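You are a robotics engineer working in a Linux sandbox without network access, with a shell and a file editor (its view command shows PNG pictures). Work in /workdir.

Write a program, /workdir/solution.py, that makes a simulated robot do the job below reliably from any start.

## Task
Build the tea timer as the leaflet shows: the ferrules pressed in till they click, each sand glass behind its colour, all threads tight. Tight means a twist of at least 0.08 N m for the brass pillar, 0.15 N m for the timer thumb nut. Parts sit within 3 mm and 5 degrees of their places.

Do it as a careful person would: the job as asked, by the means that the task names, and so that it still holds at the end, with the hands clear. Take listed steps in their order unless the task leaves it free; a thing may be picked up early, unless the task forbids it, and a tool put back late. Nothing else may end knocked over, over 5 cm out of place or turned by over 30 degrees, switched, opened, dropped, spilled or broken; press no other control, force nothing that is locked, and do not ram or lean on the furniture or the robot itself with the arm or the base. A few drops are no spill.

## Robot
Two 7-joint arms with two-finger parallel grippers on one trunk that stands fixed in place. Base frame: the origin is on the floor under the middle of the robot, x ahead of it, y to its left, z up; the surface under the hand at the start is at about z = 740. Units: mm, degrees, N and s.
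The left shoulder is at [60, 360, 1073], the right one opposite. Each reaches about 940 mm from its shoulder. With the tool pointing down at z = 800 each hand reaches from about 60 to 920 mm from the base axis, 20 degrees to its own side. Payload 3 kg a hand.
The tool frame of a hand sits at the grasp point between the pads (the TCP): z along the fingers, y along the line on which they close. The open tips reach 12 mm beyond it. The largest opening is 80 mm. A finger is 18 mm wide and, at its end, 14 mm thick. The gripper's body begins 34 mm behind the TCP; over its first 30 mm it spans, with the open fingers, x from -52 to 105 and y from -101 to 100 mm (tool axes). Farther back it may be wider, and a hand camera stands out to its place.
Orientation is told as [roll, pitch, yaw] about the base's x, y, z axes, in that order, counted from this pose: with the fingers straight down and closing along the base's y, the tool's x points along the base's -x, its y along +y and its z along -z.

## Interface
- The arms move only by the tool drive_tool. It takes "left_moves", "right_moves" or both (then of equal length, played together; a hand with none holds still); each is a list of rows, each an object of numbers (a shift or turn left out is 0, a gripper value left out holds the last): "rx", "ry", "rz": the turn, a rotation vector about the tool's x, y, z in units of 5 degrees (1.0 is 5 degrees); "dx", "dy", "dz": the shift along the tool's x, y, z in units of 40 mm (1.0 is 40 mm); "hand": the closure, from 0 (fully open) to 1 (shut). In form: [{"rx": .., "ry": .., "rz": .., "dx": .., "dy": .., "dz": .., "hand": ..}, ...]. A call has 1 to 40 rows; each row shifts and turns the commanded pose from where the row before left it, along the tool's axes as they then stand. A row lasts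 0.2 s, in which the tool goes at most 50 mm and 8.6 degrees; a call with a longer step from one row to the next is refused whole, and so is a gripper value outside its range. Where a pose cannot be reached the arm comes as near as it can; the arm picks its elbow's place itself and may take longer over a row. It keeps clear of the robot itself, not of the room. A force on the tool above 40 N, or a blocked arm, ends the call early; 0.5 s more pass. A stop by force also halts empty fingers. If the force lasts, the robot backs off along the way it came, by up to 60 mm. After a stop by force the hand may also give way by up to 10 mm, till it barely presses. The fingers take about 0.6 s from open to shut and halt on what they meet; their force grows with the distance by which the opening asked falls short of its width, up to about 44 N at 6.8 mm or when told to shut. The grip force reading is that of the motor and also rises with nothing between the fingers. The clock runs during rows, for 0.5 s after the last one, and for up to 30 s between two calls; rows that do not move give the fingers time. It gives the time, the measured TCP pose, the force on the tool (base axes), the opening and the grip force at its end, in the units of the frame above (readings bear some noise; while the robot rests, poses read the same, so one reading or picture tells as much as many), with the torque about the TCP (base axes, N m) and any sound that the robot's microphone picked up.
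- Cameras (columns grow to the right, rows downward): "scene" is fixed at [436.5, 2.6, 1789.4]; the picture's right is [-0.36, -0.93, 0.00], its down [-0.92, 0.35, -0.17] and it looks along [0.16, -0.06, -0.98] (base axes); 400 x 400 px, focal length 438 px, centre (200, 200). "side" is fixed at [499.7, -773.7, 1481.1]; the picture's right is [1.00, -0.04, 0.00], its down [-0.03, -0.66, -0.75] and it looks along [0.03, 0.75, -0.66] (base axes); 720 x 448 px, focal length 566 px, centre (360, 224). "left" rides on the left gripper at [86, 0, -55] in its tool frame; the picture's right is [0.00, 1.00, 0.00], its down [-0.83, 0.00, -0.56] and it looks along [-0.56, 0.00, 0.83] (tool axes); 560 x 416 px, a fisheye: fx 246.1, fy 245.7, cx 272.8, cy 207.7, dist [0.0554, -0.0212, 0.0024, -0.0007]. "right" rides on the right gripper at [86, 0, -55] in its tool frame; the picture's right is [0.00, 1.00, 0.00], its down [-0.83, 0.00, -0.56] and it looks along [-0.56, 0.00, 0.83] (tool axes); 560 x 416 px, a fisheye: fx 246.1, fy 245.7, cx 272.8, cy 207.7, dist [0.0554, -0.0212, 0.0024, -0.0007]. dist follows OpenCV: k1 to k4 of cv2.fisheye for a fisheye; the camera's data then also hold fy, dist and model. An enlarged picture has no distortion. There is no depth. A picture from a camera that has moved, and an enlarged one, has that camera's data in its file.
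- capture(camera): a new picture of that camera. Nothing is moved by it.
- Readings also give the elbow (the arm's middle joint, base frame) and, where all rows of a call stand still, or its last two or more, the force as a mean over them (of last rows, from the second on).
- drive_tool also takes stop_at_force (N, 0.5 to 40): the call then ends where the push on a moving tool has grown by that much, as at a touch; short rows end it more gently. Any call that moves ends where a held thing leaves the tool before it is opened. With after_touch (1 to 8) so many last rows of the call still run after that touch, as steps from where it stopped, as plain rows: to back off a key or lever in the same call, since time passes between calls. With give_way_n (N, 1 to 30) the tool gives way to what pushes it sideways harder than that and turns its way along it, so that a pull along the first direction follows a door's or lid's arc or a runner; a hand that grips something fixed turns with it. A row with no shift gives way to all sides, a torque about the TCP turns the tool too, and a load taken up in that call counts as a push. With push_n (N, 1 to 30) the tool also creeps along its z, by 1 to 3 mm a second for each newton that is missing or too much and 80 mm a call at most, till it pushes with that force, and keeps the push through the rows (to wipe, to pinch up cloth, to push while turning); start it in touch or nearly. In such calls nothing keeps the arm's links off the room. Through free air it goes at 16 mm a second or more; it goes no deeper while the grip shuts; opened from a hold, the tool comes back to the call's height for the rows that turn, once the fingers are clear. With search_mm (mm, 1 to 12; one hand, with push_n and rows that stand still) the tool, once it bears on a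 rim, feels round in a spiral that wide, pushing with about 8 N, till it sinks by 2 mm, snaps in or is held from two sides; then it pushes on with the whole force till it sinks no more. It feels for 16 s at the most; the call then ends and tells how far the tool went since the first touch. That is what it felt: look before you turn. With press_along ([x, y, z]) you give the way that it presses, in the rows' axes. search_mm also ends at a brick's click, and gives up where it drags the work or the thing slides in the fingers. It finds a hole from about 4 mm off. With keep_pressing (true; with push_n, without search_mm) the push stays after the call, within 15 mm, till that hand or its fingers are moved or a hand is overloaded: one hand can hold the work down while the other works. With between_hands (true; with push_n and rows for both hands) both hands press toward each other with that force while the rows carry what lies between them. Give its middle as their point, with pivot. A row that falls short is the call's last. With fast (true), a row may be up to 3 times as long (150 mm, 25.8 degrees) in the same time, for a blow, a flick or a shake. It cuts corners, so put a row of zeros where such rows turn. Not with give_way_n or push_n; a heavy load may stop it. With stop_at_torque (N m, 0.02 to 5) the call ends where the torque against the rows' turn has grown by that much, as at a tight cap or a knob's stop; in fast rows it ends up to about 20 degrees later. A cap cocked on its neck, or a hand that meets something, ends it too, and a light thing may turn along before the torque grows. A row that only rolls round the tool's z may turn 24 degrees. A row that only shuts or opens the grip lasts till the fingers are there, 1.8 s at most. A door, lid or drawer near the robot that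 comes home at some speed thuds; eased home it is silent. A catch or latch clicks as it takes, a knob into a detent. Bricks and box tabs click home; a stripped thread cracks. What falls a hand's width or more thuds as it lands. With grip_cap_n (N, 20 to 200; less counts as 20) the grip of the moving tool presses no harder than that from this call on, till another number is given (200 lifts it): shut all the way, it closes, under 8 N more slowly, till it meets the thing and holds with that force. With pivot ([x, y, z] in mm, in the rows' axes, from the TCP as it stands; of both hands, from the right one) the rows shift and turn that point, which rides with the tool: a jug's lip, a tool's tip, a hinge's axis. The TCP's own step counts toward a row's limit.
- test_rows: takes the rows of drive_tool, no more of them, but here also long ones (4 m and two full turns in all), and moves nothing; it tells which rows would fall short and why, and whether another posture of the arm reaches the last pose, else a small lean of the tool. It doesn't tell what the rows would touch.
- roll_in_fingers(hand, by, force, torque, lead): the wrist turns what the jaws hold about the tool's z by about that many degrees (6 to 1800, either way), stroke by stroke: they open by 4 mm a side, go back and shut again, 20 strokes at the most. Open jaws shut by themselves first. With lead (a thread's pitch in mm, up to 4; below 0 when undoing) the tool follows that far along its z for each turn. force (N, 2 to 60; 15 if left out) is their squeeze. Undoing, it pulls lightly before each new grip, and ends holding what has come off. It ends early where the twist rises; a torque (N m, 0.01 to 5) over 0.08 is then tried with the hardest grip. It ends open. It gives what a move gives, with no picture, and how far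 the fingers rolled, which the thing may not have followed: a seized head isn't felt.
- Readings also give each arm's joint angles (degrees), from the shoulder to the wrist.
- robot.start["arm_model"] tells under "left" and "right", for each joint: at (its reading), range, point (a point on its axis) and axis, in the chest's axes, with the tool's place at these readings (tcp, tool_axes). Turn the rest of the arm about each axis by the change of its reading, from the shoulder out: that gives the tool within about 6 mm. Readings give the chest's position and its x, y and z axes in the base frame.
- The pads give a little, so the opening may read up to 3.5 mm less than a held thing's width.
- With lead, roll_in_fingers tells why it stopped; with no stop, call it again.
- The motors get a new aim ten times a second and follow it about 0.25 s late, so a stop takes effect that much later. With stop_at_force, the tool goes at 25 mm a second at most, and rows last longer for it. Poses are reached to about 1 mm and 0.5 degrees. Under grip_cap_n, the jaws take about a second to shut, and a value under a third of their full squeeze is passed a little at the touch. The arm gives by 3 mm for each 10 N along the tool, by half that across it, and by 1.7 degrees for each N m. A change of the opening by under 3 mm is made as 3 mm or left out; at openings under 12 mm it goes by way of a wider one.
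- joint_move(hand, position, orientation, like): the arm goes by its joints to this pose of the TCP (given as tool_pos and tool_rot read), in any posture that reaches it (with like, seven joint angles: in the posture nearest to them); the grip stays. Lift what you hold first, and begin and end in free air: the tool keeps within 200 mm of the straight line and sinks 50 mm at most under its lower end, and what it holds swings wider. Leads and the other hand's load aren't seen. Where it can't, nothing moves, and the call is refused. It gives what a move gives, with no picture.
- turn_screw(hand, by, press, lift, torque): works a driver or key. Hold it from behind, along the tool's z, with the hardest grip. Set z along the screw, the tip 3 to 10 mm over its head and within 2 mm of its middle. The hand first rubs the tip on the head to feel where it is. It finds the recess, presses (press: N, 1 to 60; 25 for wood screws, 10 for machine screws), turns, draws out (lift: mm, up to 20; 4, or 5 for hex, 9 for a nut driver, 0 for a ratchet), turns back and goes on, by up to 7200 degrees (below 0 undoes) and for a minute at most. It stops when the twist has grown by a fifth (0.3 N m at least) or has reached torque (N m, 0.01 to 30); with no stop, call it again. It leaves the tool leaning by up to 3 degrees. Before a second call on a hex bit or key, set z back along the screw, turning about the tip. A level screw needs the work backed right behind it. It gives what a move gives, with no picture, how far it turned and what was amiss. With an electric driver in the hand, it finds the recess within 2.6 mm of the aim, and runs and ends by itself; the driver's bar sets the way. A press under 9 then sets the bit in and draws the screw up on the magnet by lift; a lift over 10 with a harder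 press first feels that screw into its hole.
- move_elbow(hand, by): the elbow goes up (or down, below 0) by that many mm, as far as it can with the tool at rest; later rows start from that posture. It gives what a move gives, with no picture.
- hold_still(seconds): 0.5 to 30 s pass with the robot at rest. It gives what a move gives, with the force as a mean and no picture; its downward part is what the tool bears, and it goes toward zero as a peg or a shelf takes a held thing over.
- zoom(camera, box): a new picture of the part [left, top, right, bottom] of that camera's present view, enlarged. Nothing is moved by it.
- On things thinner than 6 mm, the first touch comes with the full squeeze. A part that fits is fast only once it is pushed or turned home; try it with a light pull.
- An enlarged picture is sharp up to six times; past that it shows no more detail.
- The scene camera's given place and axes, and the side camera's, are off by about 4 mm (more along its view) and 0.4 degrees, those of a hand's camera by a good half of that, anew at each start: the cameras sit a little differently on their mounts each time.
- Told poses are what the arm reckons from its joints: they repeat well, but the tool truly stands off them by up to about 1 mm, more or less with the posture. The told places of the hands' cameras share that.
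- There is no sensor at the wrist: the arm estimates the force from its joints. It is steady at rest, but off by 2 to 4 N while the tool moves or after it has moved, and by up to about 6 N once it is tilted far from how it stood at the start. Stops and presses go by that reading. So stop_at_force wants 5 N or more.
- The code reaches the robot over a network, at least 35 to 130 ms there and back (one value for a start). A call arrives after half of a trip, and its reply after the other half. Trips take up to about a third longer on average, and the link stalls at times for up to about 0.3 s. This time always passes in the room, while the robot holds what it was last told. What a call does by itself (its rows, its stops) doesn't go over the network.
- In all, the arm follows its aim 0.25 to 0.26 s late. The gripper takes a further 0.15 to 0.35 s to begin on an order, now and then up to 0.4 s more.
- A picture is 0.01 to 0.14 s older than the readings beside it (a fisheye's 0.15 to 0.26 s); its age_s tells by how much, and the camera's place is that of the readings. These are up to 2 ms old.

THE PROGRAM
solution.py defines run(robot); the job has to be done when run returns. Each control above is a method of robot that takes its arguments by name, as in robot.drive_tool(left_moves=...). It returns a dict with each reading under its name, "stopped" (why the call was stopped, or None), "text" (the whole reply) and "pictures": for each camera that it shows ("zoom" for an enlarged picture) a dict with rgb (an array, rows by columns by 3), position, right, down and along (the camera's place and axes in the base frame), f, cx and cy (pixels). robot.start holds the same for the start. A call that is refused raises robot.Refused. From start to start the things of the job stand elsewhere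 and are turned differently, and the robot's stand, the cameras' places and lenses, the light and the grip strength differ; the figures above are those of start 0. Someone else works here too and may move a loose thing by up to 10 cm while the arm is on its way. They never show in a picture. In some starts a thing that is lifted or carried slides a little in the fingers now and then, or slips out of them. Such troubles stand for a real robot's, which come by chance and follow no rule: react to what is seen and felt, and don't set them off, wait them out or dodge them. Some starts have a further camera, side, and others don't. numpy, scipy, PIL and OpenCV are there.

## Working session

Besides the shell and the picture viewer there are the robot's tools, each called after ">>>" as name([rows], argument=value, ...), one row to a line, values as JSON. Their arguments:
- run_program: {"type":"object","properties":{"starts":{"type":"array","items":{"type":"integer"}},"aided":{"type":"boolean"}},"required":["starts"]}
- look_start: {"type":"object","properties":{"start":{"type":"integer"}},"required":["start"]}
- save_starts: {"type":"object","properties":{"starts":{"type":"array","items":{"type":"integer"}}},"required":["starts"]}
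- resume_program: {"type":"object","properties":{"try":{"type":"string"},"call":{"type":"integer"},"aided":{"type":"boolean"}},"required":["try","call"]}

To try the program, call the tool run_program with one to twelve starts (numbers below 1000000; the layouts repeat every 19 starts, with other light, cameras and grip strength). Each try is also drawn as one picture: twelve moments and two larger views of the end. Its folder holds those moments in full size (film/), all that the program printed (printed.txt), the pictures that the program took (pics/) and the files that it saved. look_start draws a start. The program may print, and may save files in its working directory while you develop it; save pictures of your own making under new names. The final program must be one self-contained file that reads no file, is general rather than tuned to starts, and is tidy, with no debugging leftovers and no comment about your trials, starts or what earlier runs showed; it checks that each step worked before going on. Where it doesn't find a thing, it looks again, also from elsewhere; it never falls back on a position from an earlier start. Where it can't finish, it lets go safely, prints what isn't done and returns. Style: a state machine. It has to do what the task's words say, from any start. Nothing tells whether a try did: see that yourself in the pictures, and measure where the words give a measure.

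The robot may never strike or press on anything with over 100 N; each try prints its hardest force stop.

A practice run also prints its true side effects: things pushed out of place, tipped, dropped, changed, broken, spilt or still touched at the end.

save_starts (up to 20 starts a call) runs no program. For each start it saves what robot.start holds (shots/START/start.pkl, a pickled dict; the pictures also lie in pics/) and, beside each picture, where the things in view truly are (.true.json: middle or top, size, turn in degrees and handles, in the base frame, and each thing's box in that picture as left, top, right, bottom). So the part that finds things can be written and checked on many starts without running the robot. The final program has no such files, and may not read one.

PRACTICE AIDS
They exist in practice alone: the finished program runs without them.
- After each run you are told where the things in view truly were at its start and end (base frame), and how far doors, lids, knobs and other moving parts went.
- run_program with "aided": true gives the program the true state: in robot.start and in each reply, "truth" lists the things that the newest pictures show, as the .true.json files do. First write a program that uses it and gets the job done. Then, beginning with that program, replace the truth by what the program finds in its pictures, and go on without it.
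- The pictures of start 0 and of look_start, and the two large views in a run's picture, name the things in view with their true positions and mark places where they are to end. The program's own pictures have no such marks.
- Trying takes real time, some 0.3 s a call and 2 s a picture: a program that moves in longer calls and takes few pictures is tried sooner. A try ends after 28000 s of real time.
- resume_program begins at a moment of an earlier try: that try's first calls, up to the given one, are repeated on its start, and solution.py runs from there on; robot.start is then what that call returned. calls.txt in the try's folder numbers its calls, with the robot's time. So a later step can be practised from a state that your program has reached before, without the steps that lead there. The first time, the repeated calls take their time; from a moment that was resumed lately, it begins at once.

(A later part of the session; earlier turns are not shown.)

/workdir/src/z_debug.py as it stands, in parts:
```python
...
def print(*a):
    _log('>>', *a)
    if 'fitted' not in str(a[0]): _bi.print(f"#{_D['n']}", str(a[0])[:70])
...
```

```bash
cd /workdir; cat src/c_kit.py; cat src/z_debug.py; ls dev
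```

```text
# ---------------------------------------------------------------- the kit

def ring(radius, step=30.0):
    return radius * about_z(np.arange(0, 360, step))[:, :, 0]


def surface(size, low, high, at=(0.0, 0.0)):
    """Points on an upright cylinder (size = radius) or in a box (half sides)."""
    if np.isscalar(size):
        levels = np.linspace(low, high, 2 + int(high - low) // 12)
        points = (ring(size) + np.multiply.outer(levels, UP)[:, None]).reshape(-1, 3)
    else:
        points = grid(*[np.linspace(-s, s, 2 + int(s / 5.5)) for s in size], np.arange(high, low + 5, -12.0))
    return points + [*at, 0.0]


@dataclass
class Kind:
    solids: list            # how it looks as it is laid out
    points: np.ndarray      # the room that it takes
    count: int = 1
    rest: float = TABLE     # the height of its origin as it is laid out
    period: float = 0.0     # the turn after which it looks the same; 0 if it is round
    grip: float = 0.0       # the height above its foot at which it is held; 0 if it is not a part
    width: float = 0.0      # its width there
    squeeze: float = 200.0  # the most that the fingers may press it with
    whole: list = None      # how it looks in the open, if that differs
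    held: list = None       # how it looks in the hand, if that differs
    sunk: list = None       # how it looks in its slot, if that differs
    core: np.ndarray = None  # points that lie well inside its material
    bore: tuple = None      # the height of its hollow end, the hollow's radius and the rim's
    stand: str = None       # what it is laid out on, if not on the table
    likely: float = 0.42    # the least contrast at which it counts as seen from above

    def __post_init__(self):
        self.whole = self.whole or self.solids
        self.held = self.held or self.whole
        self.sunk = self.sunk or self.solids
        self.height = self.points[:, 2].max()
        self.slender = self.height > 50
        self.range = max(30, self.height / 2)  # how far from where it is thought to be a stray one is sought


def sand_glass(colour):
    cap = Solid(colour, 9.8, 69.8, 88.7)
    return Kind([cap], surface(10, 0, 90), rest=746, grip=82, width=19.6, squeeze=20, stand="holder",
                whole=[cap, Solid(colour, 9.8, 1.3, 20.2)],
                held=[cap, Solid(colour, 9.8, 1.3, 20.2, edges="low sides")],
                core=grid([0.0], [0.0], [7, 14, 76, 83]))


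SLOT_LINE = 6.0
DOTS = [Solid(colour, 9, 22, 22, (u, -25))
        for colour, u in (("green", -37), ("yellow", 0), ("red", 37))]
DOT_PLACES = np.array([dot.middle for dot in DOTS])
STUDS = np.array([[-78, SLOT_LINE, 0.0], [78, SLOT_LINE, 0.0]])
NUT_SKIRT = Solid("brass", 7.5, 0.3, 3, edges="low")

# In the order in which they are looked for: the plainest first.
KINDS = {
    "base": Kind(DOTS + [Solid("slate", (98, 40), 1, 22)],
                 np.vstack([surface((98, 40), 0, 22)] + [surface(3, 22, 32, s[:2]) for s in STUDS]),
                 period=360, likely=0.33),
    "bar": Kind([Solid("walnut", (94.6, 18), 1, 14)], surface((95, 18), 0, 15),
                period=180, grip=14, width=35.8, core=grid([-86, -45, 45, 86], [-8.0, 8.0], [7.5])),
    "pillar": Kind([Solid("brass", 6.55, 20, 60, edges="sides"),
                    Solid("brass", 9, 0.5, 12, edges="low"),
                    Solid("brass", 9, 76, 82, edges="high"),
                    Solid("brass", 8.5, 75, 81, edges="sides"),
                    Solid("brass", 2.85, 92, 107, edges="high sides")],
                   np.vstack([surface(9, 0, 82), surface(3, 82, 108)]),
                   count=2, rest=750, grip=81, width=17.5, stand="board", likely=0.4,
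                   core=grid([0.0], [0.0], [6, 22, 60, 78])),
    "ferrule": Kind([Solid("brass", 13, 0, 18, edges="low high"),
                     Solid("brass", 12.6, 1, 17, edges="sides")],
                    surface(13.5, 0, 18), count=3, grip=20.5, width=26,
                    sunk=[Solid("brass", 13, 0, 18, edges="high"),
                          Solid("brass", 12.6, 8, 17, edges="sides")],
                    core=surface(7, 9, 9)[:12:3], bore=(18, 10.5, 12)),
    "green glass": sand_glass("green"),
    "red glass": sand_glass("red"),
    "yellow glass": sand_glass("yellow"),
    "nut": Kind([Solid("brass", 10.7, 5, 16.2)], surface(11, 0, 17), count=2, grip=16, width=21.2,
                whole=[Solid("brass", 10.7, 5, 16.2), NUT_SKIRT],
                held=[Solid("brass", 10.7, 5, 16.2, edges="high"), NUT_SKIRT],
                core=surface(6, 10, 10)[:12:3], bore=(0, 2.6, 5.8)),
    "board": Kind([Solid("beech", (70, 35), 0, 10)], surface((70, 35), 0, 14), period=180, likely=0.3),
    "holder": Kind([Solid("beech", (85, 30), 0, 24)], surface((85, 30), 0, 24), period=180, likely=0.3),
    "leaflet": Kind([Solid("paper", (164, 210), 0, 0.5)],
                    grid(np.arange(-164, 165, 14.0), np.arange(-230, 231, 14.0), [8.0]), rest=873, likely=0.25),
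}
LEAFLET_LEAN = 54.0


@dataclass(eq=False)
class Thing:
    name: str
    place: np.ndarray
    axes: np.ndarray
    unsure: bool = False    # it may lie anyhow, and wants a look from all round
    examined: bool = False  # its pose comes from such a look

    @property
    def kind(self):
        return KINDS[self.name]

    @property
    def yaw(self):
        return heading(self.axes[:, 0])

    @property
    def lean(self):
        return math.degrees(math.acos(np.clip(self.axes[2, 2], -1, 1)))

    @property
    def fallen(self):
        return bool(self.kind.grip) and not self.kind.period and self.lean > 20

    @property
    def middle(self):
        return self.to_room(self.kind.height / 2 * UP)

    def to_room(self, points):
        return points @ self.axes.T + self.place

    def points(self):
        return self.to_room(self.kind.points)

    def turned_over(self):
        """The same thing with its ends swapped, and its thickest piece where it was."""
        span = 2 * self.kind.whole[0].middle[2] if self.kind.bore else self.kind.height
        return Thing(self.name, self.to_room(span * UP), self.axes * [-1, 1, -1])

    def contains(self, points):
        """Which of the points lie in it, or too near it to be the middle of another part."""
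        local, body = (points - self.place) @ self.axes, self.kind.solids[-1]
        if np.isscalar(body.size):
            inside = np.hypot(local[:, 0], local[:, 1]) < self.kind.width / 2 + 4
            return inside & (local[:, 2] > -4) & (local[:, 2] < self.kind.height + (4 if self.fallen else 14))
        inside = (np.abs(local[:, :2]) < body.size).all(1)
        high = np.where(points[:, 2] > TABLE + 40, 50, 20) if self.name == "leaflet" else body.high
        return inside & (local[:, 2] > -20) & (local[:, 2] < high)


@dataclass(eq=False)
class Step:
    """One part to be fitted. The heights are those of the part's foot."""
    name: str
    along: float         # its slot's place along the base
    entry: float         # where it meets the rim or the stud's tip
    landed: float        # where it rests once it has been put in
    home: float          # where it ends
    torque: float = 0.0  # the least twist that it has to be screwed to, in N m
    done: bool = False

    def on(self, base, height=None):
        slot = base.to_room(np.array([self.along, SLOT_LINE, 0.0]))
        return Thing(self.name, at_height(slot, self.home if height is None else height), base.axes)


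def leaflet_steps():
    ends = STUDS[:, 0]
    return ([Step("pillar", u, 772, 766, 762, torque=0.08) for u in ends]
            + [Step("ferrule", dot.at[0], 762, 756.5, 755) for dot in DOTS]
            + [Step(dot.material + " glass", dot.at[0], 773, 759, 759) for dot in DOTS]
            + [Step("bar", 0, 870, 844, 844)]
            + [Step("nut", u, 870, 865, 859, torque=0.15) for u in ends])


# ---------------------------------------------------------------- finding things

def laid_out(views, name):
    """Likely poses of things of one kind that stand as they were laid out, best first."""
    kind = KINDS[name]
    if name == "leaflet":
        spots = grid(np.arange(760, 1150, 10.0), np.arange(-400, 400, 20.0), [kind.rest])
        poses = about_z(np.arange(-32, 33, 4.0)) @ turn([0, -LEAFLET_LEAN, 0])
        return search(views, kind.solids, spots, poses, 1, 0, margin=10)
    pitch = 7.0 if kind.period == 180 else 3.5
    spots = grid(*[np.arange(low, high, pitch) for low, high in WORK_AREA.T], [kind.rest])
    poses = about_z(np.arange(0, kind.period or 1, 6.0))
    if kind.period:
        found = search(views, kind.solids, spots, poses, 3, 70, margin=5.0)
    else:
        found = search(views, kind.solids, spots, poses, kind.count + 6, 18)
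    doubt = [5, 5, 0, 0, 0, 4 if kind.period else 0]
    return [fit(views, kind.solids, place, axes, doubt, 6)[:2] + (score,) for place, axes, score in found]


def attitudes(kind, pitch=15):
    """The axes in which a fallen part may have come to rest, about `pitch` apart."""
    if kind.period:
        leans = [(lean, 30) for lean in range(-40, 41, 10)]
    else:
        leans = [(lean, 1 + int(525 / pitch * math.sin(math.radians(lean)))) for lean in range(0, 181, pitch)]
    return np.concatenate([about_z(np.arange(count) * (kind.period or 360) / count) @ turn([0, lean, 0])
                           for lean, count in leans])


def vacant(points, name, others):
    """Which of the points can be the middle of such a part. The bar alone may lie across other parts."""
    free = np.ones(len(points), bool)
    for thing in others:
        if name != "bar" or not thing.kind.grip:
            free &= ~thing.contains(points)
    return free


def lying_anyhow(views, name, spots, poses, others, spacing, margin):
    """Likely poses of a part that lies on one of the spots, clear of the others; best first."""
    kind, key = KINDS[name], KINDS[name].whole[0]
    spots = np.vstack([some[likeness(views, key.material, some, 2) > 0.55]
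                       for some in np.array_split(spots, 1 + len(spots) // 50000)])
    spots = spots[vacant(spots, name, others)]
    places, axes = [np.zeros((0, 3))], [np.zeros((0, 3, 3))]
    for pose in poses:
        tried = spots - pose @ key.middle
        tried = tried[tried[:, 2] + (kind.points @ pose[2]).min() > TABLE - 6]
        tried = tried[likeness(views, key.material, tried[:, None] + kind.core @ pose.T, 2).mean(1) > 0.6]
        places.append(tried)
        axes.append(np.broadcast_to(pose, (len(tried), 3, 3)))
    places, axes = np.concatenate(places), np.concatenate(axes)
    some = np.random.default_rng(0).permutation(len(places))[:12000]
    return best_poses(views, kind.whole, places[some], axes[some], 8, spacing, margin)


def stand_under(name, things):
    """The board or the holder, from the row of parts on it, if they all still stand there; as `laid_out` gives it."""
    row = np.array([thing.place for thing in things if thing.kind.stand == name and not thing.examined])
    if len(row) < sum(kind.count for kind in KINDS.values() if kind.stand == name):
        return []
    span = max((a - b for a, b in itertools.combinations(row, 2)), key=np.linalg.norm)
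    return [(at_height(row.mean(0), TABLE), about_z(heading(span)), 1.0)] if np.linalg.norm(span) < 125 else []


def find_things(views, wanted, known, fitted, shunned):
    """Up to wanted[name] things of each kind, at the places of the `known` ones if they are still there.

    `fitted(base)` gives the parts that are on the base; `shunned` are spots at which nothing was found.
    """
    things = []

    def missing(name):
        return wanted[name] > sum(thing.name == name for thing in things)

    def taken():
        return things + [part for thing in things if thing.name == "base" for part in fitted(thing)]

    def trust(place, score):
        return score - 0.15 * sum(apart(place, spot) < 20 for spot in shunned)

    def free(name, place):
        rivals = [t for t in taken() if t.name != KINDS[name].stand and t.kind.stand != name]
        return all(np.linalg.norm((t.points() - place)[:, :2], axis=1).min() > 14 for t in rivals)

    def match(name, place, axes):
        return contrast(views, KINDS[name].solids, place + grid([-3, 0, 3], [-3, 0, 3], [0.0]), axes, (3.5,)).max()

    def told_apart(name, place, axes):
        """A nut's outline fits a ferrule fairly well, but not the other way round."""
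        wide = match("ferrule", place, axes) > 0.72 * match("nut", place, axes)
        return name != ("nut" if wide else "ferrule")

    for thing in known:
        if missing(thing.name) and thing.name not in ("leaflet", "bar"):  # these two are always sought anew
            if thing.unsure or match(thing.name, thing.place, thing.axes) > thing.kind.likely:
                things.append(thing)
    for name, kind in KINDS.items():
        if missing(name):
            stand = name in ("board", "holder") and stand_under(name, things)
            for place, axes, score in stand or laid_out(views, name):
                if (missing(name) and trust(place, score) > kind.likely
                        and free(name, place) and told_apart(name, place, axes)):
                    things.append(Thing(name, place, axes))
    things += [thing for thing in known if missing(thing.name) and not thing.kind.grip and thing.name != "base"]
    for thing in things:
        if known and thing not in known and thing.kind.grip and not thing.kind.period:
            stands = [t for t in things if t.name == thing.kind.stand]
            thing.unsure = not any(stand.contains(thing.place[None] - 3 * UP) for stand in stands)
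    for name, kind in KINDS.items():
        if kind.grip and missing(name):
            pitch = 7.0 if kind.period else 5.0
            spots = grid(*[np.arange(low, high, pitch) for low, high in WORK_AREA.T], np.arange(747, 885, pitch))
            poses = np.eye(3)[None] if kind.bore else attitudes(kind)
            found = {Thing(name, place, axes, unsure=True): score
                     for place, axes, score in lying_anyhow(views, name, spots, poses, taken(), 25, 4.0)}
            likely = [thing for thing, score in found.items() if trust(thing.middle, score) > 0.15]
            if likely:  # a long part rather lies low than stays propped up
                things.append(max(likely, key=lambda t: trust(t.middle, found[t]) - 0.004 * kind.slender * t.middle[2]))
    return things


def base_seen(view, guess):
    """The base as the view shows it near `guess`, by its dots; or None."""
    place, axes, score = max((fit([view], DOTS, guess.place, guess.axes, [5, 5, 0, 0, 0, 3], reach)
                              for reach in (3, 9)), key=lambda result: result[2])
    return Thing("base", place, axes) if score > 0.35 else None


def glasses_seen(view, base):
    """Whether the view shows the glasses' caps where they are if the base has not been moved."""
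    caps = [contrast([view], step.on(base).kind.solids, step.on(base).place[None], base.axes, (3.0,))[0]
< truncated 41 characters >f step.name.endswith("glass")]
    return sorted(caps)[1] > 0.2


def standing_seen(view, guess):
    """The loose part as the view shows it near `guess`; or None."""
    kind, turns = guess.kind, bool(guess.kind.period)
    if guess.examined:
        place, axes, score = fit([view], kind.whole, guess.place, guess.axes, [1, 1, 0.5, 0, 0, turns], 3)
        return Thing(guess.name, place, axes, examined=True) if score > 0.25 else None
    steps = np.arange(-16, 17, 2.0)
    poses = about_z(np.arange(-8, 9, 2.0) if turns else np.zeros(1)) @ guess.axes
    for place, axes, _ in search([view], kind.solids, guess.place + grid(steps, steps, [0.0]), poses, 1, 0, 2.0):
        place, axes, score = fit([view], kind.solids, place, axes, [3, 3, 0.7, 0, 0, 2 * turns], 3)
        if score > 0.4:
            return Thing(guess.name, place, axes)
    return None


def held_seen(view, guess):
    """The part in the hand as its camera shows it; or None. One view tells depth badly, so it may only slide down."""
    kind, tool = guess.kind, view.hand[1]
    doubt = [0.8, 0.6, 1.5, 0.5, 2, 0.5 * bool(kind.period)]
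    fits = [fit([view], kind.held, guess.place - slide * UP, guess.axes, doubt, 3, tool, kind.grip)
            for slide in (0, 4, 8, 12)]
    place, axes, score = max(fits, key=lambda result: result[2] + 0.2 * (result is fits[0]))
    return Thing(guess.name, place, axes) if score > 0.3 else None


def sunk_seen(views, step, base):
    """The part in the step's slot, at the height at which the views show it; or None."""
    kind = KINDS[step.name]
    doubt = [0.4, 0.4, 4, 0.5, 0.5, 0.3 * bool(kind.period)]
    place, axes, score = max((fit(views, kind.sunk, step.on(base, height).place, base.axes, doubt, 3)
                              for height in np.arange(step.home, step.entry + 4, 4.0)),
                             key=lambda result: result[2])
    return Thing(step.name, place, axes) if score > 0.35 else None


def hollows_up(view, thing):
    """Whether it is the bar, lying upside down: the view then shows the rims of the hollows for the glasses."""
    middles = np.array([[[dot.at[0], 0, thing.kind.height]] for dot in DOTS])
    inner, outer = (view.tones_at(thing.to_room(middles + ring(radius, 10)))[..., 0] for radius in (9.5, 14))
    return thing.name == "bar" and np.median(outer - inner) > 0.12


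def hollow_end(views, thing):
    """Above 0 if the views show the part's hollow at the end where it should be; below 0 if at the other.

    Brass that mirrors brass looks redder than the rim round it.
    """
    height, radius, rim = thing.kind.bore
    hollow = np.vstack([ring(radius * share, 10) for share in (0.25, 0.5, 0.75)])
    evidence = 0.0
    for view, end in itertools.product(views, (0.0, thing.kind.height)):
        facing = unit(view.eye - thing.to_room(end * UP)) @ thing.axes[:, 2] * (1 if end else -1)
        inner, outer = (thing.to_room(points + end * UP) for points in (hollow, ring(rim, 10)))
        if facing > 0.3 and likeness([view], "brass", outer).mean() > 0.5:
            inner, outer = (view.tones_at(points)[:, 2] for points in (inner, outer))
            redder = np.clip(np.percentile(inner, 80) - np.median(outer), 0, 0.16) - 0.08
            evidence += facing * redder * (1 if end == height else -1)
    return evidence


def sand_end(views, thing):
    """Above 0 if the views show a glass's sand, which is tinted like its caps, next to its foot."""
    evidence = 0.0
    for view in views:
        if abs(unit(view.eye - thing.middle) @ thing.axes[:, 2]) < 0.5:
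            cap, low, high = (np.median(view.tones_at(thing.to_room(surface(2, z - 2, z + 2))), 0)[1:]
                              for z in (10, 27, 63))
            evidence += (low - high) @ unit(cap - high)
    return evidence


def upside_down(views, thing):
    """Whether a fitted outline has the part's ends mixed up."""
    if thing.name == "pillar":
        return False
    evidence = hollow_end(views, thing) if thing.kind.bore else sand_end(views, thing) if thing.kind.slender else 0
    return evidence < 0 if evidence else thing.lean > 90


def examine_views(views, guess, others):
    """The part that close views from all round show near `guess`, in whatever pose; or None."""
    def fitted(name, place, axes, reach):
        kind = KINDS[name]
        doubt = [3, 3, 3, 10, 10, 5 * bool(kind.period)]
        place, axes, score = fit(views, kind.whole, place, axes, doubt, reach, axes, kind.height / 2)
        thing = Thing(name, place, axes)
        return score * vacant(thing.middle[None], name, others)[0], thing

    steps = np.arange(-guess.kind.range, guess.kind.range + 1, 3.0)
    spots, fits = guess.middle + grid(steps, steps, steps), []
    for name in [name for name, kind in KINDS.items() if kind.bore] if guess.kind.bore else [guess.name]:
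        found = lying_anyhow(views, name, spots, attitudes(KINDS[name]), others, 3, 2.5)
        fits += [fitted(name, place, axes, 5) for place, axes, _ in found + [(guess.place, guess.axes, 0)]]
    best = max(fits, key=lambda result: result[0])[1]
    if best.kind.bore:  # a stubby part looks much the same in many attitudes
        fits += [fitted(best.name, best.middle - best.kind.height / 2 * axes[:, 2], axes, 3)
                 for axes in attitudes(best.kind, 45)]
    score, best = max(fits, key=lambda result: result[0])
    if score < (0.25 if guess.kind.slender else 0.35):
        return None
    if upside_down(views, best):
        over = best.turned_over()
        other_score, over = fitted(over.name, over.place, over.axes, 2)
        best = over if other_score > score - 0.12 else best
    middle = best.middle
    if not best.kind.period:
        best.axes = turn(best.lean * (best.lean > 5) * unit(np.cross(UP, best.axes[:, 2]) + 1e-9))
    best.place = middle - best.kind.height / 2 * best.axes[:, 2]
    clearance = best.points()[:, 2].min() - TABLE
    best.place[2] = max(best.place[2] - clearance * (clearance < 3), TABLE)
    best.examined = True
    return best


def calibrate(views, base):
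    """Finds a hand camera's mounting error from views of the base's dots.

    Returns the mount, the base and the remaining error in mm.
    """
    marks = []
    for view in views:
        place, axes, _ = fit([view], DOTS, base.place, base.axes, [6, 6, 0, 0, 0, 4], 9)
        for dot in DOTS:
            spot, _, score = fit([view], [dot], place, axes, [3, 3, 0, 0, 0, 0], 2)
            if score > 0.4:
                marks.append((view, dot.middle, view.project(spot + axes @ dot.middle)))

    def moved(x):
        return Thing("base", base.place + [x[6], x[7], 0], about_z(x[8]) @ base.axes)

    def errors(x):
        result, shifted = [], moved(x)
        for view, local, pixel in marks:
            spot = shifted.to_room(local)
            miss = view.remount(x[:6]).project(spot) - pixel
            result += list(miss * np.linalg.norm(spot - view.eye) / view.f)
        return np.r_[result, x[:3] * 0.12, x[3:6] * 1.2]

    if len(marks) < 2 * len(views):
        return None, base, math.inf
    x = least_squares(errors, np.zeros(9), loss="soft_l1", f_scale=0.3).x
    return x[:6], moved(x), math.sqrt(np.mean(errors(x)[:-6] ** 2))


# ---- development only
import pickle as _pk, sys as _sys, os as _os, traceback as _tb, builtins as _bi, resource as _rs, time as _tm
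np.set_printoptions(precision=2, suppress=True, linewidth=200)
_D = dict(views=[], t=0, truth=[], b=None, n=0, fits=[], surveys=[])
_LOG = open('log.txt', 'w')
def _log(*a): _bi.print(*a, file=_LOG, flush=True)
def print(*a):
    _log('>>', *a)
    if 'fitted' not in str(a[0]): _bi.print(f"#{_D['n']}", str(a[0])[:70])
def _tname(t):
    n = t['name'].split(); return n[0] + ' glass' if n[-1] == 'glass' else n[-1]
def _true(name, place):
    ts = [t for t in _D['truth'] if _tname(t) == name]
    return min(ts, key=lambda t: apart(t['centre'], place)) if ts else None
def _near(name, place):
    t = _true(name, place)
    return f" TRUE{t['centre']} z{t['foot_top_z'][0]} yaw{t['yaw']} tilt{t['tilt']}" if t else ''
def _why(r):
    s = r.get('stopped') or ''
    for k, v in (('changed by as much', 'TOUCH'), ('torque asked', 'TIGHT'), ('torque grew', 'TWIST')):
        if k in s: return v + ' ' + ' '.join(s.split()[2:4]) * (v == 'TOUCH')
    return s[:140]
class _Spy:
    def __init__(s, r): s._r = r
    def __getattr__(s, k):
        v = getattr(s._r, k)
        if k in ('start', 'Refused'): return v
        def call(**kw):
            r = v(**kw); _D['n'] += 1
            _D['t'] = r.get('time', _D['t'])
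            if r.get('pictures'): _D['truth'] = r.get('truth') or []
            side = kw.get('hand') or ('left' if 'left_moves' in kw else 'right')
            heard = [l for l in r['text'].splitlines() if l.startswith('heard')]
            if k == 'test_rows':
                if 'every row is in reach' not in r['text']: _log('      test_rows:', r['text'][:200].replace('\n', ' '))
            elif side + '_tool_pos' in r and (r.get('stopped') or heard or k == 'roll_in_fingers' and r['fingers rolled'] != 260):
                _log(f"      #{_D['n']} {_D['t']:.0f} {k[:5]} p{r[side+'_tool_pos']} F{r[side+'_ft_force']} gap {r[side+'_finger_gap']} {r.get('fingers rolled','')} {_why(r)} {heard or ''}")
            elif heard: _log('      ', k, heard)
            return r
        return call
_fit = fit
def fit(views, solids, place, axes, doubt, reach=4.0, frame=np.eye(3), about=0.0):
    r = _fit(views, solids, place, axes, doubt, reach, frame, about)
    _D['fits'].append(r[2])
    return r
_look = Arm.look
def _lk(self, points=None, margin=0.0):
    v = _look(self, points, margin); b = _D['b']; _D['fits'] = []
    _D['views'].append(dict(n=_D['n'], caller=_sys._getframe(1).f_code.co_name, state=_D.get('state'), side=self.side, mount=self.mount, truth=_D['truth'],
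        step=b.step and (b.step.name, b.step.along), hold=b.hold and (b.hold.foot, b.hold.axes), hand=v.hand, white=v.white,
        things=[(t.name, t.place.copy(), t.axes.copy(), t.unsure, t.examined) for t in (b.others() if b.base else [])],
        stray=b.stray and (b.stray.name, b.stray.place.copy(), b.stray.axes.copy()), target=b.plan and (b.plan.thing.name, b.plan.thing.place.copy(), b.plan.thing.axes.copy()),
        pic=dict(f=v.f[0], fy=v.f[1], cx=v.centre[0], cy=v.centre[1], model='fisheye' if v.dist is not None else None, dist=v.dist,
                 position=v.told[0], right=v.told[1][0], down=v.told[1][1], along=v.told[1][2])))
    return v
Arm.look = _lk
def _sc(): return ' sc%.2f' % max(_D['fits'], default=0)
def _desc(t): return 'None' if t is None else f"{t.name} mid{t.middle} z{t.place[2]:.1f} lean {t.lean:.0f} hd {heading(t.axes[:, 0 if t.kind.period else 2]):.1f}" + _near(t.name, t.middle)
def _fn(name, after):
    f = globals()[name]
    def g(*a):
        r = f(*a); _log(f"   #{_D['n']} {name}: {after(r, *a)}"); return r
    globals()[name] = g
_fn('calibrate', lambda r, v, b: f"{r[0]} rms {r[2]:.2f} {r[1].place[:2]} {r[1].yaw:.1f}" + _near('base', b.place))
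_fn('base_seen', lambda r, v, g: (f"{r.place[:2]} {r.yaw:.2f}" if r else 'None') + _sc() + _near('base', g.place)[:40])
_fn('glasses_seen', lambda r, v, b: f"{r} {[round(float(contrast([v], s.on(b).kind.solids, s.on(b).place[None], b.axes, (3.0,))[0]), 2) for s in leaflet_steps()[5:8]]}")
_fn('standing_seen', lambda r, v, g: _desc(r) + _sc())
_fn('sunk_seen', lambda r, v, s, b: _desc(r) + _sc())
_fn('examine_views', lambda r, v, g, o: _desc(r) + _sc() + (' way %.3f' % (hollow_end(v, r) if r.kind.bore else sand_end(v, r)) if r and r.name not in ('bar', 'pillar') else '') + ('' if r else _near(g.name, g.place)))
_fn('held_seen', lambda r, v, g: (f"foot {(g.place - v.hand[0]) @ v.hand[1]} -> {(r.place - v.hand[0]) @ v.hand[1]} turn {turn_vector(r.axes @ g.axes.T) @ v.hand[1]} gap {v.hand[2]} mid{r.middle}" if r else 'None') + ' sc%s' % np.array(_D['fits'][-4:]) + _near(g.name, g.place))
def _hol(view, thing):
    middles = np.array([[[dot.at[0], 0, thing.kind.height]] for dot in DOTS])
    inner, outer = (view.tones_at(thing.to_room(middles + ring(radius, 10)))[..., 0] for radius in (9.5, 14))
    return np.median(outer - inner)
_hu = hollows_up
def hollows_up(v, t):
    r = _hu(v, t)
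    if t.name == 'bar': _log(f"   #{_D['n']} hollows {r} {_hol(v, t):.3f} white {v.white}")
    return r
_fg = Arm.fingers
def _fingers(self, *a):
    w = self.twist; _fg(self, *a)
    if _sys._getframe(1).f_code.co_name == 'withstands' and a[0]: _log(f"      #{_D['n']} held {w - self.twist:.2f}Nm")
Arm.fingers = _fingers
def _wrap(name, after):
    f = getattr(Builder, name)
    def g(self, *a):
        if name.upper() in State.__members__: _D['state'] = name
        c = _tm.process_time()
        r = f(self, *a)
        s = after(self, r, *a)
        if s is not None: _log(f"   #{_D['n']} {_D['t']:.0f}s {name}: {s}" + (' cpu%.0f' % (_tm.process_time() - c) if _tm.process_time() - c > 5 else ''))
        return r
    setattr(Builder, name, g)
_wrap('survey', lambda b, r: ' '.join(f"{t.name[:5]}({t.place[0]:.0f},{t.place[1]:.0f}{',%.0f,l%.0f?' % (t.middle[2], t.lean) if t.unsure else ''})" for t in [b.base] + b.loose))
_wrap('choose', lambda b, r: r.name if r is not State.FIND else f"{b.step.name} {b.step.along} {b.plan.thing.name if b.plan.thing.name != b.step.name else ''} {b.plan.arm.side} cost {b.plan.cost:.0f} angles {b.plan.angles} open {b.plan.opening:.0f}")
_wrap('bring', lambda b, r, part, yaw: f"miss {((b.held().place - part.place) @ b.arm.axes)} off {((b.held().place - b.step.on(b.base).place) @ about_z(yaw))[:2]} lean {b.held().lean:.1f}")
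_wrap('lift', lambda b, r: f"{b.arm.side} cost {b.plan.cost:.0f} at {b.plan.place} {b.plan.angles} gap {b.arm.gap}" if _D['state'] == 'rescue' else None)
_wrap('set_down', lambda b, r: f"{b.loose[-1].place} {b.arm.angles}")
_wrap('calibrate', lambda b, r: r.name)
_wrap('insert', lambda b, r: r.name)
_wrap('inspect', lambda b, r: r.name + ' ' + b.plan.arm.side)
for _n in ('find', 'grasp', 'screw', 'press', 'move_base', 'align', 'turn_over', 'recover', 'examine', 'rescue', 'finish'): _wrap(_n, lambda b, r: None)
def run(robot):
    b = _D['b'] = Builder(_Spy(robot))
    _log(_os.getcwd())
    if '_setup' in globals(): _setup(b)
    try:
        b.run()
    except Exception:
        _log(_tb.format_exc()); raise
    finally:
        _pk.dump(_D['views'], open('views.pkl', 'wb'))
        print('END t=%.0f undone %d surveys %d mem %dMB' % (_D['t'], sum(not s.done for s in b.steps), b.surveys, _rs.getrusage(0).ru_maxrss / 1024))
L.sh
b1.py
b2.py
bf.py
common.py
drop.py
drop2.py
drop3.py
e1.py
e2.py
e3.py
e4.py
e5.py
e6.py
ex1.py
ex2.py
ex3.py
ex4.py
f1.py
flip.py
h1.py
h2.py
h3.py
i1.py
i2.py
kin.py
lay.py
ld.py
lib.py
log.sh
m.py
mk.sh
mont.py
n1.py
n2.py
p1.py
p2.py
p3.py
r1.py
r2.py
r3.py
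r4.py
s1.py
show.py
sol.py
sub.py
sv1.py
sv2.py
sv3.py
sv4.py
sv5.py
sv6.py
sv7.py
sv8.py
t1.py
t2.py
times.sh
v1.py
v2.py
v3.py
v4.py
v5.py
vis.py
w1.py
w2.py
w3.py
x1.py
```

```bash
cd /workdir; python - <<'E'
from PIL import Image
P='runs/044_start160/pics/%03d_zoom.png'
ims=[Image.open(P%i).resize((300,300)) for i in (701,734,769,772,775,778)]
M=Image.new('RGB',(900,600))
for i,im in enumerate(ims): M.paste(im,(i%3*300,i//3*300))
M.save('/tmp/m160.png')
E
cat dev/drop3.py | head -60; cat dev/lib.py | head -50; cat dev/ld.py | head -40
```

```text
_TESTS = {3: ['pillar']*4, 22: ['pillar']*4, 20: ['ferrule', 'nut', 'red glass', 'nut', 'yellow glass'], 7: ['nut', 'ferrule', 'green glass', 'red glass', 'ferrule']}
def _setup(b):
    import re
    m = re.search(r'start(\d+)', _os.getcwd()); n = int(m.group(1)) if m else -1
    if n not in _TESTS: return
    full = leaflet_steps()
    b.steps = [next(s for s in leaflet_steps() if s.name == name) for name in _TESTS[n]]
    b.base_moves = 9
    st = dict(dropped=False); rng = np.random.default_rng(n)
    def align():
        arm = b.arm
        if not st['dropped']:
            st['dropped'] = True
            goal = arm.place + (b.step.on(b.base).place - arm.place) * [1, 1, 0] * rng.uniform(0.4, 0.9)
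            tilt = 15 if b.step.name == 'bar' else rng.uniform(25, 45) if KINDS[b.step.name].slender else rng.uniform(45, 65)
            arm.move(goal + 30 * UP, arm.angles + [0, tilt, 0])
            try: arm.drive([{'hand': 0.0}, {}, {}])
            except Trouble: pass
            arm.fingers(0)
            raise Trouble('TEST DROP ' + b.step.name)
        st['dropped'] = False
        b.measure_hold(); b.set_down(); b.loose[-1].unsure = False
        print('TEST OK', b.step.name)
        b.steps.pop(0); b.troubles = b.states = 0
        return State.CHOOSE
    b.align = align
import numpy as np, cv2, pickle, math
from scipy.spatial.transform import Rotation as Rot
np.set_printoptions(precision=2,suppress=True,linewidth=160)
R0=np.diag([-1.,1,-1])
def rmat(rpy): return Rot.from_euler('xyz',rpy,degrees=True).as_matrix()@R0
def rpy(R): return Rot.from_matrix(R@R0).as_euler('xyz',degrees=True)
def project(c,P):
    d=np.atleast_2d(P)-np.array(c['position'])
    x,y,z=d@np.array(c['right']),d@np.array(c['down']),d@np.array(c['along'])
    if c.get('model')=='fisheye':
        r=np.hypot(x,y)+1e-9; th=np.arctan2(r,z); k=c['dist']
        td=th*(1+k[0]*th**2+k[1]*th**4+k[2]*th**6+k[3]*th**8)
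        return np.stack([c['cx']+c['f']*td*x/r,c['cy']+c['fy']*td*y/r],-1)
    return np.stack([c['cx']+c['f']*x/z,c['cy']+c['f']*y/z],-1)
class Arm:
    def __init__(s,robot,side):
        s.robot=robot; s.side=side; s.take(robot.start); s.sync()
    def sync(s):
        s.cp=s.p.copy(); s.co=rpy(s.R)
        az=np.degrees(np.arctan2(s.p[1]-(360 if s.side=='left' else -360),s.p[0]-60))
        y=az+(s.q[6] if s.side=='left' else -s.q[6])
        s.co[2]=y+(s.co[2]-y+180)%360-180
    def take(s,r,log=None):
        k=s.side; s.r=r
        s.p=np.array(r[k+'_tool_pos']); s.R=rmat(r[k+'_tool_rot']); s.F=np.array(r[k+'_ft_force']); s.T=np.array(r[k+'_ft_torque'])
        s.gap=r[k+'_finger_gap']; s.q=np.array(r[k+'_joint angles'])
        if log is not None:
            extra=[l for l in r['text'].split('\n') if not l.startswith(('time','left_','right_','chest','truth','left joints','right joints','stopped','stops so'))]
            print(f"{r['time']:.1f} {k[0]} {log}: p{s.p} o{rpy(s.R).round(1)} F{s.F} Tz {s.T[2]} gap {s.gap} gf {r[k+'_gripper_force']} {(r['stopped'] or '')[-40:]} {extra or ''}")
        return r
    def drive(s,rows,log=None,**kw):
        r=s.take(s.robot.drive_tool(**{s.side+'_moves':rows},**kw),log)
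        if r['stopped'] or 'push_n' in kw or 'give_way_n' in kw: s.sync()
        return r
    def rows(s,p,o,step,turn=8):
        n=max(1,math.ceil(np.linalg.norm(p-s.cp)/step),math.ceil(np.linalg.norm(o-s.co)/turn))
        out=[]; pp,RR=s.cp,rmat(s.co)
        for i in range(1,n+1):
            a=i/n; p2=s.cp+a*(p-s.cp); R2=rmat(s.co+a*(o-s.co))
            d=RR.T@(p2-pp)/40; w=np.degrees(Rot.from_matrix(RR.T@R2).as_rotvec())/5
            out.append(dict(zip(('dx','dy','dz','rx','ry','rz'),map(float,[*d,*w])))); pp,RR=p2,R2
        return out
    def go(s,p,yaw=None,tilt=0,step=40,log=None,hand=None,exact=False,**kw):
        yaw=s.co[2] if yaw is None else yaw
        p=np.array(p,float); o=np.array([0,-tilt,yaw],float)
        rows=s.rows(p,o,step); s.cp=p; s.co=o
        if hand is not None: rows[0]['hand']=hand
        for i in range(0,len(rows),40):
            r=s.drive(rows[i:i+40],log,**kw)
            if r['stopped']: return r
import pickle, glob, re, cv2, numpy as np, os
def load(run):
    d='/workdir/runs/'+run
    v=pickle.load(open(d+'/views.pkl','rb'))
    fs=sorted([f for f in glob.glob(d+'/pics/*.png') if not re.search('_(scene|side)',f) and not os.path.basename(f).startswith('000_')],key=lambda f:int(os.path.basename(f).split('_')[0]))
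    if len(fs)!=len(v): print('count',len(fs),len(v))
    for x,f in zip(v,fs): x['file']=f
    return v
def rgb(x): return cv2.imread(x['file'])[...,::-1].copy()
def mont(ims,cols,cell,out,labels=None):
    rows=[];o=[]
    for i,im in enumerate(ims):
        h,w=im.shape[:2]; s=cell/w
        im=cv2.resize(np.ascontiguousarray(im[...,::-1]),(cell,int(h*s)),interpolation=cv2.INTER_CUBIC if s>1 else cv2.INTER_AREA)
        if labels: cv2.putText(im,str(labels[i]),(3,14),0,0.45,(255,0,255),1)
        o.append(im)
    for i in range(0,len(o),cols):
        r=o[i:i+cols]; H=max(a.shape[0] for a in r)
        row=np.zeros((H,cols*cell,3),np.uint8)
        for j,a in enumerate(r): row[:a.shape[0],j*cell:(j+1)*cell]=a
        rows.append(row)
    cv2.imwrite('/workdir/view/'+out,np.vstack(rows))Traceback (most recent call last):
  File "<stdin>", line 3, in <module>
    fp = builtins.open(filename, "rb")
FileNotFoundError: [Errno 2] No such file or directory: 'runs/044_start160/pics/734_zoom.png'
```

View /tmp/m160.png

```text
The path /tmp/m160.png does not exist. Please provide a valid path.
```

```bash
cd /workdir; ls runs/044_start160/pics | grep png | sort -n | awk -F_ '$1>690 && $1<830' | tr '\n' ' '; head -3 runs/044_start160/calls.txt;  sed -n '700,703p' runs/044_start160/calls.txt
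```

```text
693_zoom.png 701_zoom.png 703_zoom.png 706_zoom.png 715_zoom.png 750_zoom.png 756_zoom.png 765_scene.png 768_right.png 771_right.png 774_right.png 778_left.png 781_left.png 784_left.png 789_zoom.png 801_scene.png 804_right.png 807_right.png 810_right.png 814_left.png 817_left.png 820_left.png 824_zoom.png 827_zoom.png 1 3.4 s drive_tool
2 5.3 s drive_tool
3 5.3 s capture
700 1456.9 s drive_tool
701 1456.9 s zoom
702 1459.3 s drive_tool
703 1461.5 s drive_tool
```

```bash
cd /workdir; ls runs/044_start160/pics | grep png | sort -n | awk -F_ '$1>820 && $1<900' | tr '\n' ' '; python - <<'E'
from PIL import Image
import glob
fs=sorted(glob.glob('runs/044_start160/pics/*_zoom.png'),key=lambda f:int(f.split('/')[-1].split('_')[0]))
fs=[f for f in fs if int(f.split('/')[-1].split('_')[0])>=756][:6]
print(fs)
ims=[Image.open(f).resize((300,300)) for f in fs]
M=Image.new('RGB',(900,600))
for i,im in enumerate(ims): M.paste(im,(i%3*300,i//3*300))
M.save('/tmp/m160.png')
E
```

```text
824_zoom.png 827_zoom.png 830_zoom.png 833_zoom.png 838_scene.png 841_right.png 844_right.png 847_right.png 851_left.png 854_left.png 857_left.png 861_zoom.png 864_zoom.png 867_zoom.png 870_zoom.png 875_scene.png 878_right.png 881_right.png 884_right.png 888_left.png 891_left.png 894_left.png 898_zoom.png ['runs/044_start160/pics/756_zoom.png', 'runs/044_start160/pics/789_zoom.png', 'runs/044_start160/pics/824_zoom.png', 'runs/044_start160/pics/827_zoom.png', 'runs/044_start160/pics/830_zoom.png', 'runs/044_start160/pics/833_zoom.png']
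```

View /tmp/m160.png

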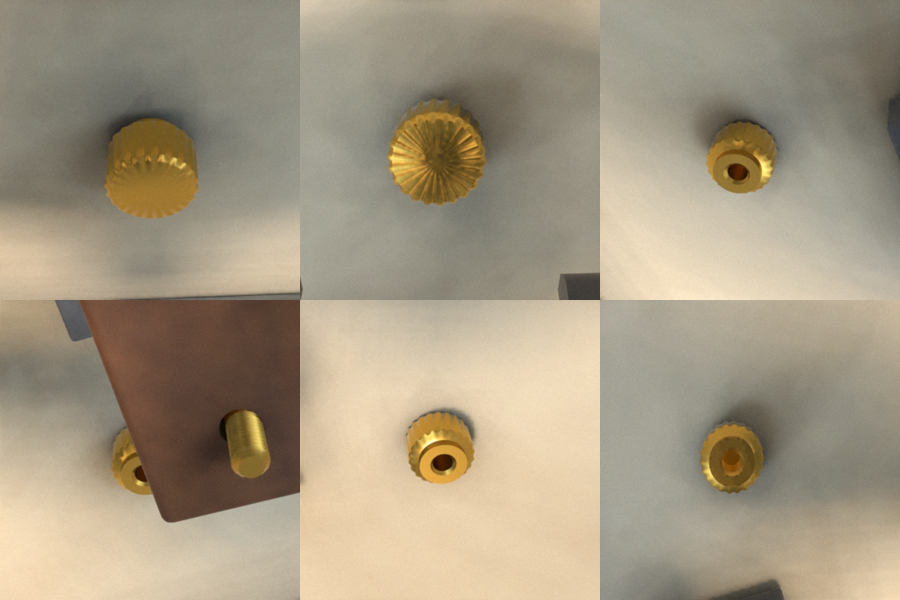

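```bash
cd /workdir; cat dev/sol.py | head -40; cat dev/p3.py | head -50; cat runs/044_start160/pics/841_right.json | head -c 900; echo; sed -n 1,140p src/b_vision.py
```

```text
import sys, glob
sys.path.insert(0,'/workdir/dev')
from ld import *
for _f in sorted(glob.glob('/workdir/src/[a-f]_*.py')): exec(compile(open(_f).read(),_f,'exec'))
np.set_printoptions(precision=2, suppress=True, linewidth=200)
def view_of(x):
    return View(dict(x['pic'],rgb=rgb(x)),x['white'],x['hand']).remount(x['mount'])
def overlay(im,v,solids,place,axes,col=(0,255,255)):
    for s in solids:
        p,o,c=s.outline(((v.eye-place)@axes)[None]); p=p[c]@axes.T+place
        sh=v.pixels(p)[2]
        for u,k in zip(v.project(p),sh): cv2.circle(im,(int(u[0]),int(u[1])),3,col if k else (255,0,0),-1)
    return im
import json
def tname(t):
    n=t['name'].split(); return n[0]+' glass' if n[-1]=='glass' else n[-1]
def surveys(run):
    """lists of (views, truth, info)"""
    V=load(run); d='/workdir/runs/'+run
    sc=sorted([f for f in glob.glob(d+'/pics/*_scene.png') if not os.path.basename(f).startswith('000_')],key=lambda f:int(os.path.basename(f).split('_')[0]))
    S=[x for x in V if x['caller']=='survey']
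    for k,f in enumerate(sc):
        xs=S[6*k:6*k+6]
        if len(xs)<6: break
        j=json.load(open(f[:-4]+'.json')); j['rgb']=cv2.imread(f)[...,::-1].copy()
        T={(t['name'],tuple(t['centre'])):t for x in xs for t in x['truth']}
        yield [View(j)]+[view_of(x) for x in xs], list(T.values()), xs
def thing_of(t): return Thing(t[0],t[1],t[2],*t[3:])
def examines(run):
    X=[x for x in load(run) if x['state']=='examine']
    for i in range(0,len(X)-3,4):
        xs=X[i:i+4]; g=thing_of(xs[0]['stray'])
        T=[t for x in xs for t in x['truth'] if tname(t)==g.name]
        yield xs[-1]['n'],[view_of(x) for x in xs],g,[thing_of(t) for t in xs[0]['things']],min(T,key=lambda t:apart(t['centre'],g.middle),default=None)
exec(open('/workdir/dev/p1.py').read().split("if __name__")[0])
arms,base,loose=world(5); base=Thing('base',np.array([705.5,-90.5,740]),about_z(163.8))
print(can_build(arms,leaflet_steps(),base,loose))
steps=leaflet_steps(); fitted=[]; s=''
for step in steps:
    e=plan_early_pick(arms,steps,base,loose)
    if e:
        r=next(plan_rests(arms,e.arm,e.hold,e.thing.name,[t for t in loose if t is not e.thing]+[base]+fitted))
        s+=f' EARLY({e.thing.name},{e.cost:.0f})->{r.thing.place}'; loose.remove(e.thing); loose.append(r.thing)
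    p=plan_transfer(arms,step,base,loose,fitted); step.done=True
    s+=f' {step.name[:1]}:{p.arm.side[0]}{p.cost:.0f}'; loose.remove(p.thing); fitted.append(step.on(base))
print(s)
{"position": [323.6, -280.6, 1063.8], "right": [0.2024, 0.9793, 0.0051], "down": [0.806, -0.1695, 0.5672], "along": [0.5563, -0.1106, -0.8236], "f": 246.1, "cx": 272.8, "cy": 207.7, "fy": 245.7, "dist": [0.0554, -0.0212, 0.0024, -0.0007], "model": "fisheye", "age_s": 0.188}


# ---------------------------------------------------------------- pictures

def ramp(x, low, high):
    return np.clip((x - low) / (high - low), 0.0, 1.0)


# How much a pixel looks like a material, from its log lightness, yellowness
# and redness against the table's.
MATERIALS = {
    "brass": lambda l, y, r: ramp(y, 0.15, 0.5) * ramp(r, -0.3, -0.1),
    "yellow": lambda l, y, r: ramp(y, 0.1, 0.5) * ramp(r, -0.3, -0.1),
    "green": lambda l, y, r: ramp(-r, 0.12, 0.35),
    "red": lambda l, y, r: ramp(r - 0.5 * np.maximum(y, 0), 0.15, 0.45),
    "walnut": lambda l, y, r: ramp(r, 0.05, 0.2) * ramp(-y, -0.5, -0.3) * ramp(-l, 0.1, 0.4),
    "beech": lambda l, y, r: ramp(y, 0.04, 0.15) * ramp(r, 0.02, 0.1) * ramp(l, -0.8, -0.55),
    "paper": lambda l, y, r: ramp(-y, 0.0, 0.1),
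    "slate": lambda l, y, r: ramp(-y, 0.02, 0.12) * ramp(-l, 0.05, 0.3),
}
# Where a picture is so overexposed that the table is plain white, even walnut is only a pale tint.
BLEACHED = MATERIALS | {
    "walnut": lambda l, y, r: ramp(y, 0.06, 0.18) * ramp(-y, -0.8, -0.55) * ramp(r, -0.15, -0.05),
}


def overexposed(white):
    return white is not None and white[0] > math.log(255)


class Camera:
    """A pinhole or fisheye camera, from a picture's data."""

    def __init__(self, picture):
        self.f = np.array([picture["f"], picture.get("fy", picture["f"])], float)
        self.centre = np.array([picture["cx"], picture["cy"]], float)
        self.dist = picture["dist"] if picture.get("model") == "fisheye" else None
        self.size = np.array(picture["rgb"].shape[1::-1])
        self.eye = np.array(picture["position"], float)
        self.axes = np.array([picture[k] for k in ("right", "down", "along")], float)

    def project(self, points):
        local = (points - self.eye) @ self.axes.T
        across, depth = local[..., :2], local[..., 2:]
        if self.dist is None:
            return self.centre + self.f * across / np.maximum(depth, 1e-3)
        radius = np.linalg.norm(across, axis=-1, keepdims=True) + 1e-9
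        angle = np.arctan2(radius, depth)
        bent = angle * np.polyval([*self.dist[::-1], 1.0], angle ** 2)
        return self.centre + self.f * across * bent / radius


class View(Camera):
    """A picture in which points of the room can be looked up.

    `white` is the table's tone in this camera; `hand` is the TCP, the tool's axes
    and the opening, for a camera that rides on a hand.
    """

    def __init__(self, picture, white=None, hand=None):
        super().__init__(picture)
        self.hand, self.maps, self.told = hand, {}, (self.eye, self.axes)
        rgb = cv2.GaussianBlur(picture["rgb"].astype(np.float32), (0, 0), 0.7)
        red, green, blue = np.moveaxis(np.log(rgb + 10), -1, 0)
        self.tones = np.stack([green, green - blue, red - green], -1)
        self.white = self.table_tone() if white is None else white

    def remount(self, mount):
        """Corrects the camera's told place by a shift and a turn in the tool's axes."""
        tool = self.hand[1]
        self.eye = self.told[0] + tool @ mount[:3]
        self.axes = self.told[1] @ turn(tool @ mount[3:]).T
        return self

    def pixels(self, points):
        """Row and column of each point, and whether the picture can show it."""
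        u = self.project(points)
        shown = ((u >= 0) & (u < self.size)).all(-1)
        if self.dist is not None:
            shown &= np.linalg.norm((u - self.centre) / self.f, axis=-1) < 1.1
        if self.hand is not None:
            tcp, tool, gap = self.hand
            eye, local = (self.eye - tcp) @ tool, (points - tcp) @ tool
            share = (eye[0] - 9) / np.maximum(eye[0] - local[..., 0], 1e-3)
            y = np.abs(eye[1] + share * (local[..., 1] - eye[1]))
            z = eye[2] + share * (local[..., 2] - eye[2])
            finger = (z < 14) & (y > 0.42 * gap - 1) & (y < gap / 2 + 32)
            shown &= (share > 1) | ~(finger | (z < -28))
        u = np.clip(u, 0, self.size - 1).astype(int)
        return u[..., 1], u[..., 0], shown

    def tones_at(self, points):
        return self.tones[self.pixels(points)[:2]]

    def table_tone(self):
        spots = grid(np.arange(350, 820, 10.0), np.arange(-450, 450, 10.0), [TABLE])
        row, column, shown = self.pixels(spots)
        return np.median(self.tones[row[shown], column[shown]], axis=0)

    def sample(self, material, points):
        if material not in self.maps:
            gain = 1.6 if overexposed(self.white) else 1.0
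            rules = BLEACHED if overexposed(self.white) and self.white[1] < 0.02 else MATERIALS
            tones = (self.tones - self.white) * [1.0, gain, gain]
            self.maps[material] = rules[material](*np.moveaxis(tones, -1, 0))
        row, column, shown = self.pixels(points)
        return self.maps[material][row, column], shown


# ---------------------------------------------------------------- shapes

@dataclass
class Solid:
    """An upright cylinder (size = radius) or box (size = half sides) in a thing's frame."""
    material: str
    size: object
    low: float
    high: float
    at: tuple = (0.0, 0.0)
    edges: str = "low high sides"

    @property
    def middle(self):
        return np.array([*self.at, (self.low + self.high) / 2])

    def outline(self, eye):
        """Points of the silhouette from each eye, their outward directions, and which count."""
        eye = eye - [*self.at, 0.0]
        if np.isscalar(self.size):
            normal = about_z(np.arange(0, 360, 15.0))[:, :, 0]
            ring = self.size * normal
        else:
            steps = np.linspace(-0.85, 0.85, 6)
            ring = np.array([p for s in (1, -1) for t in steps for p in ((s, t, 0), (t, s, 0))])
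            normal = np.trunc(ring)
            ring = ring * [*self.size, 0.0]
        faces_eye = eye @ normal.T > (ring * normal).sum(1)
        points, outward, counts = [], [], []
        for name, z, sign in (("low", self.low, -1), ("high", self.high, 1)):
            if name in self.edges:
```

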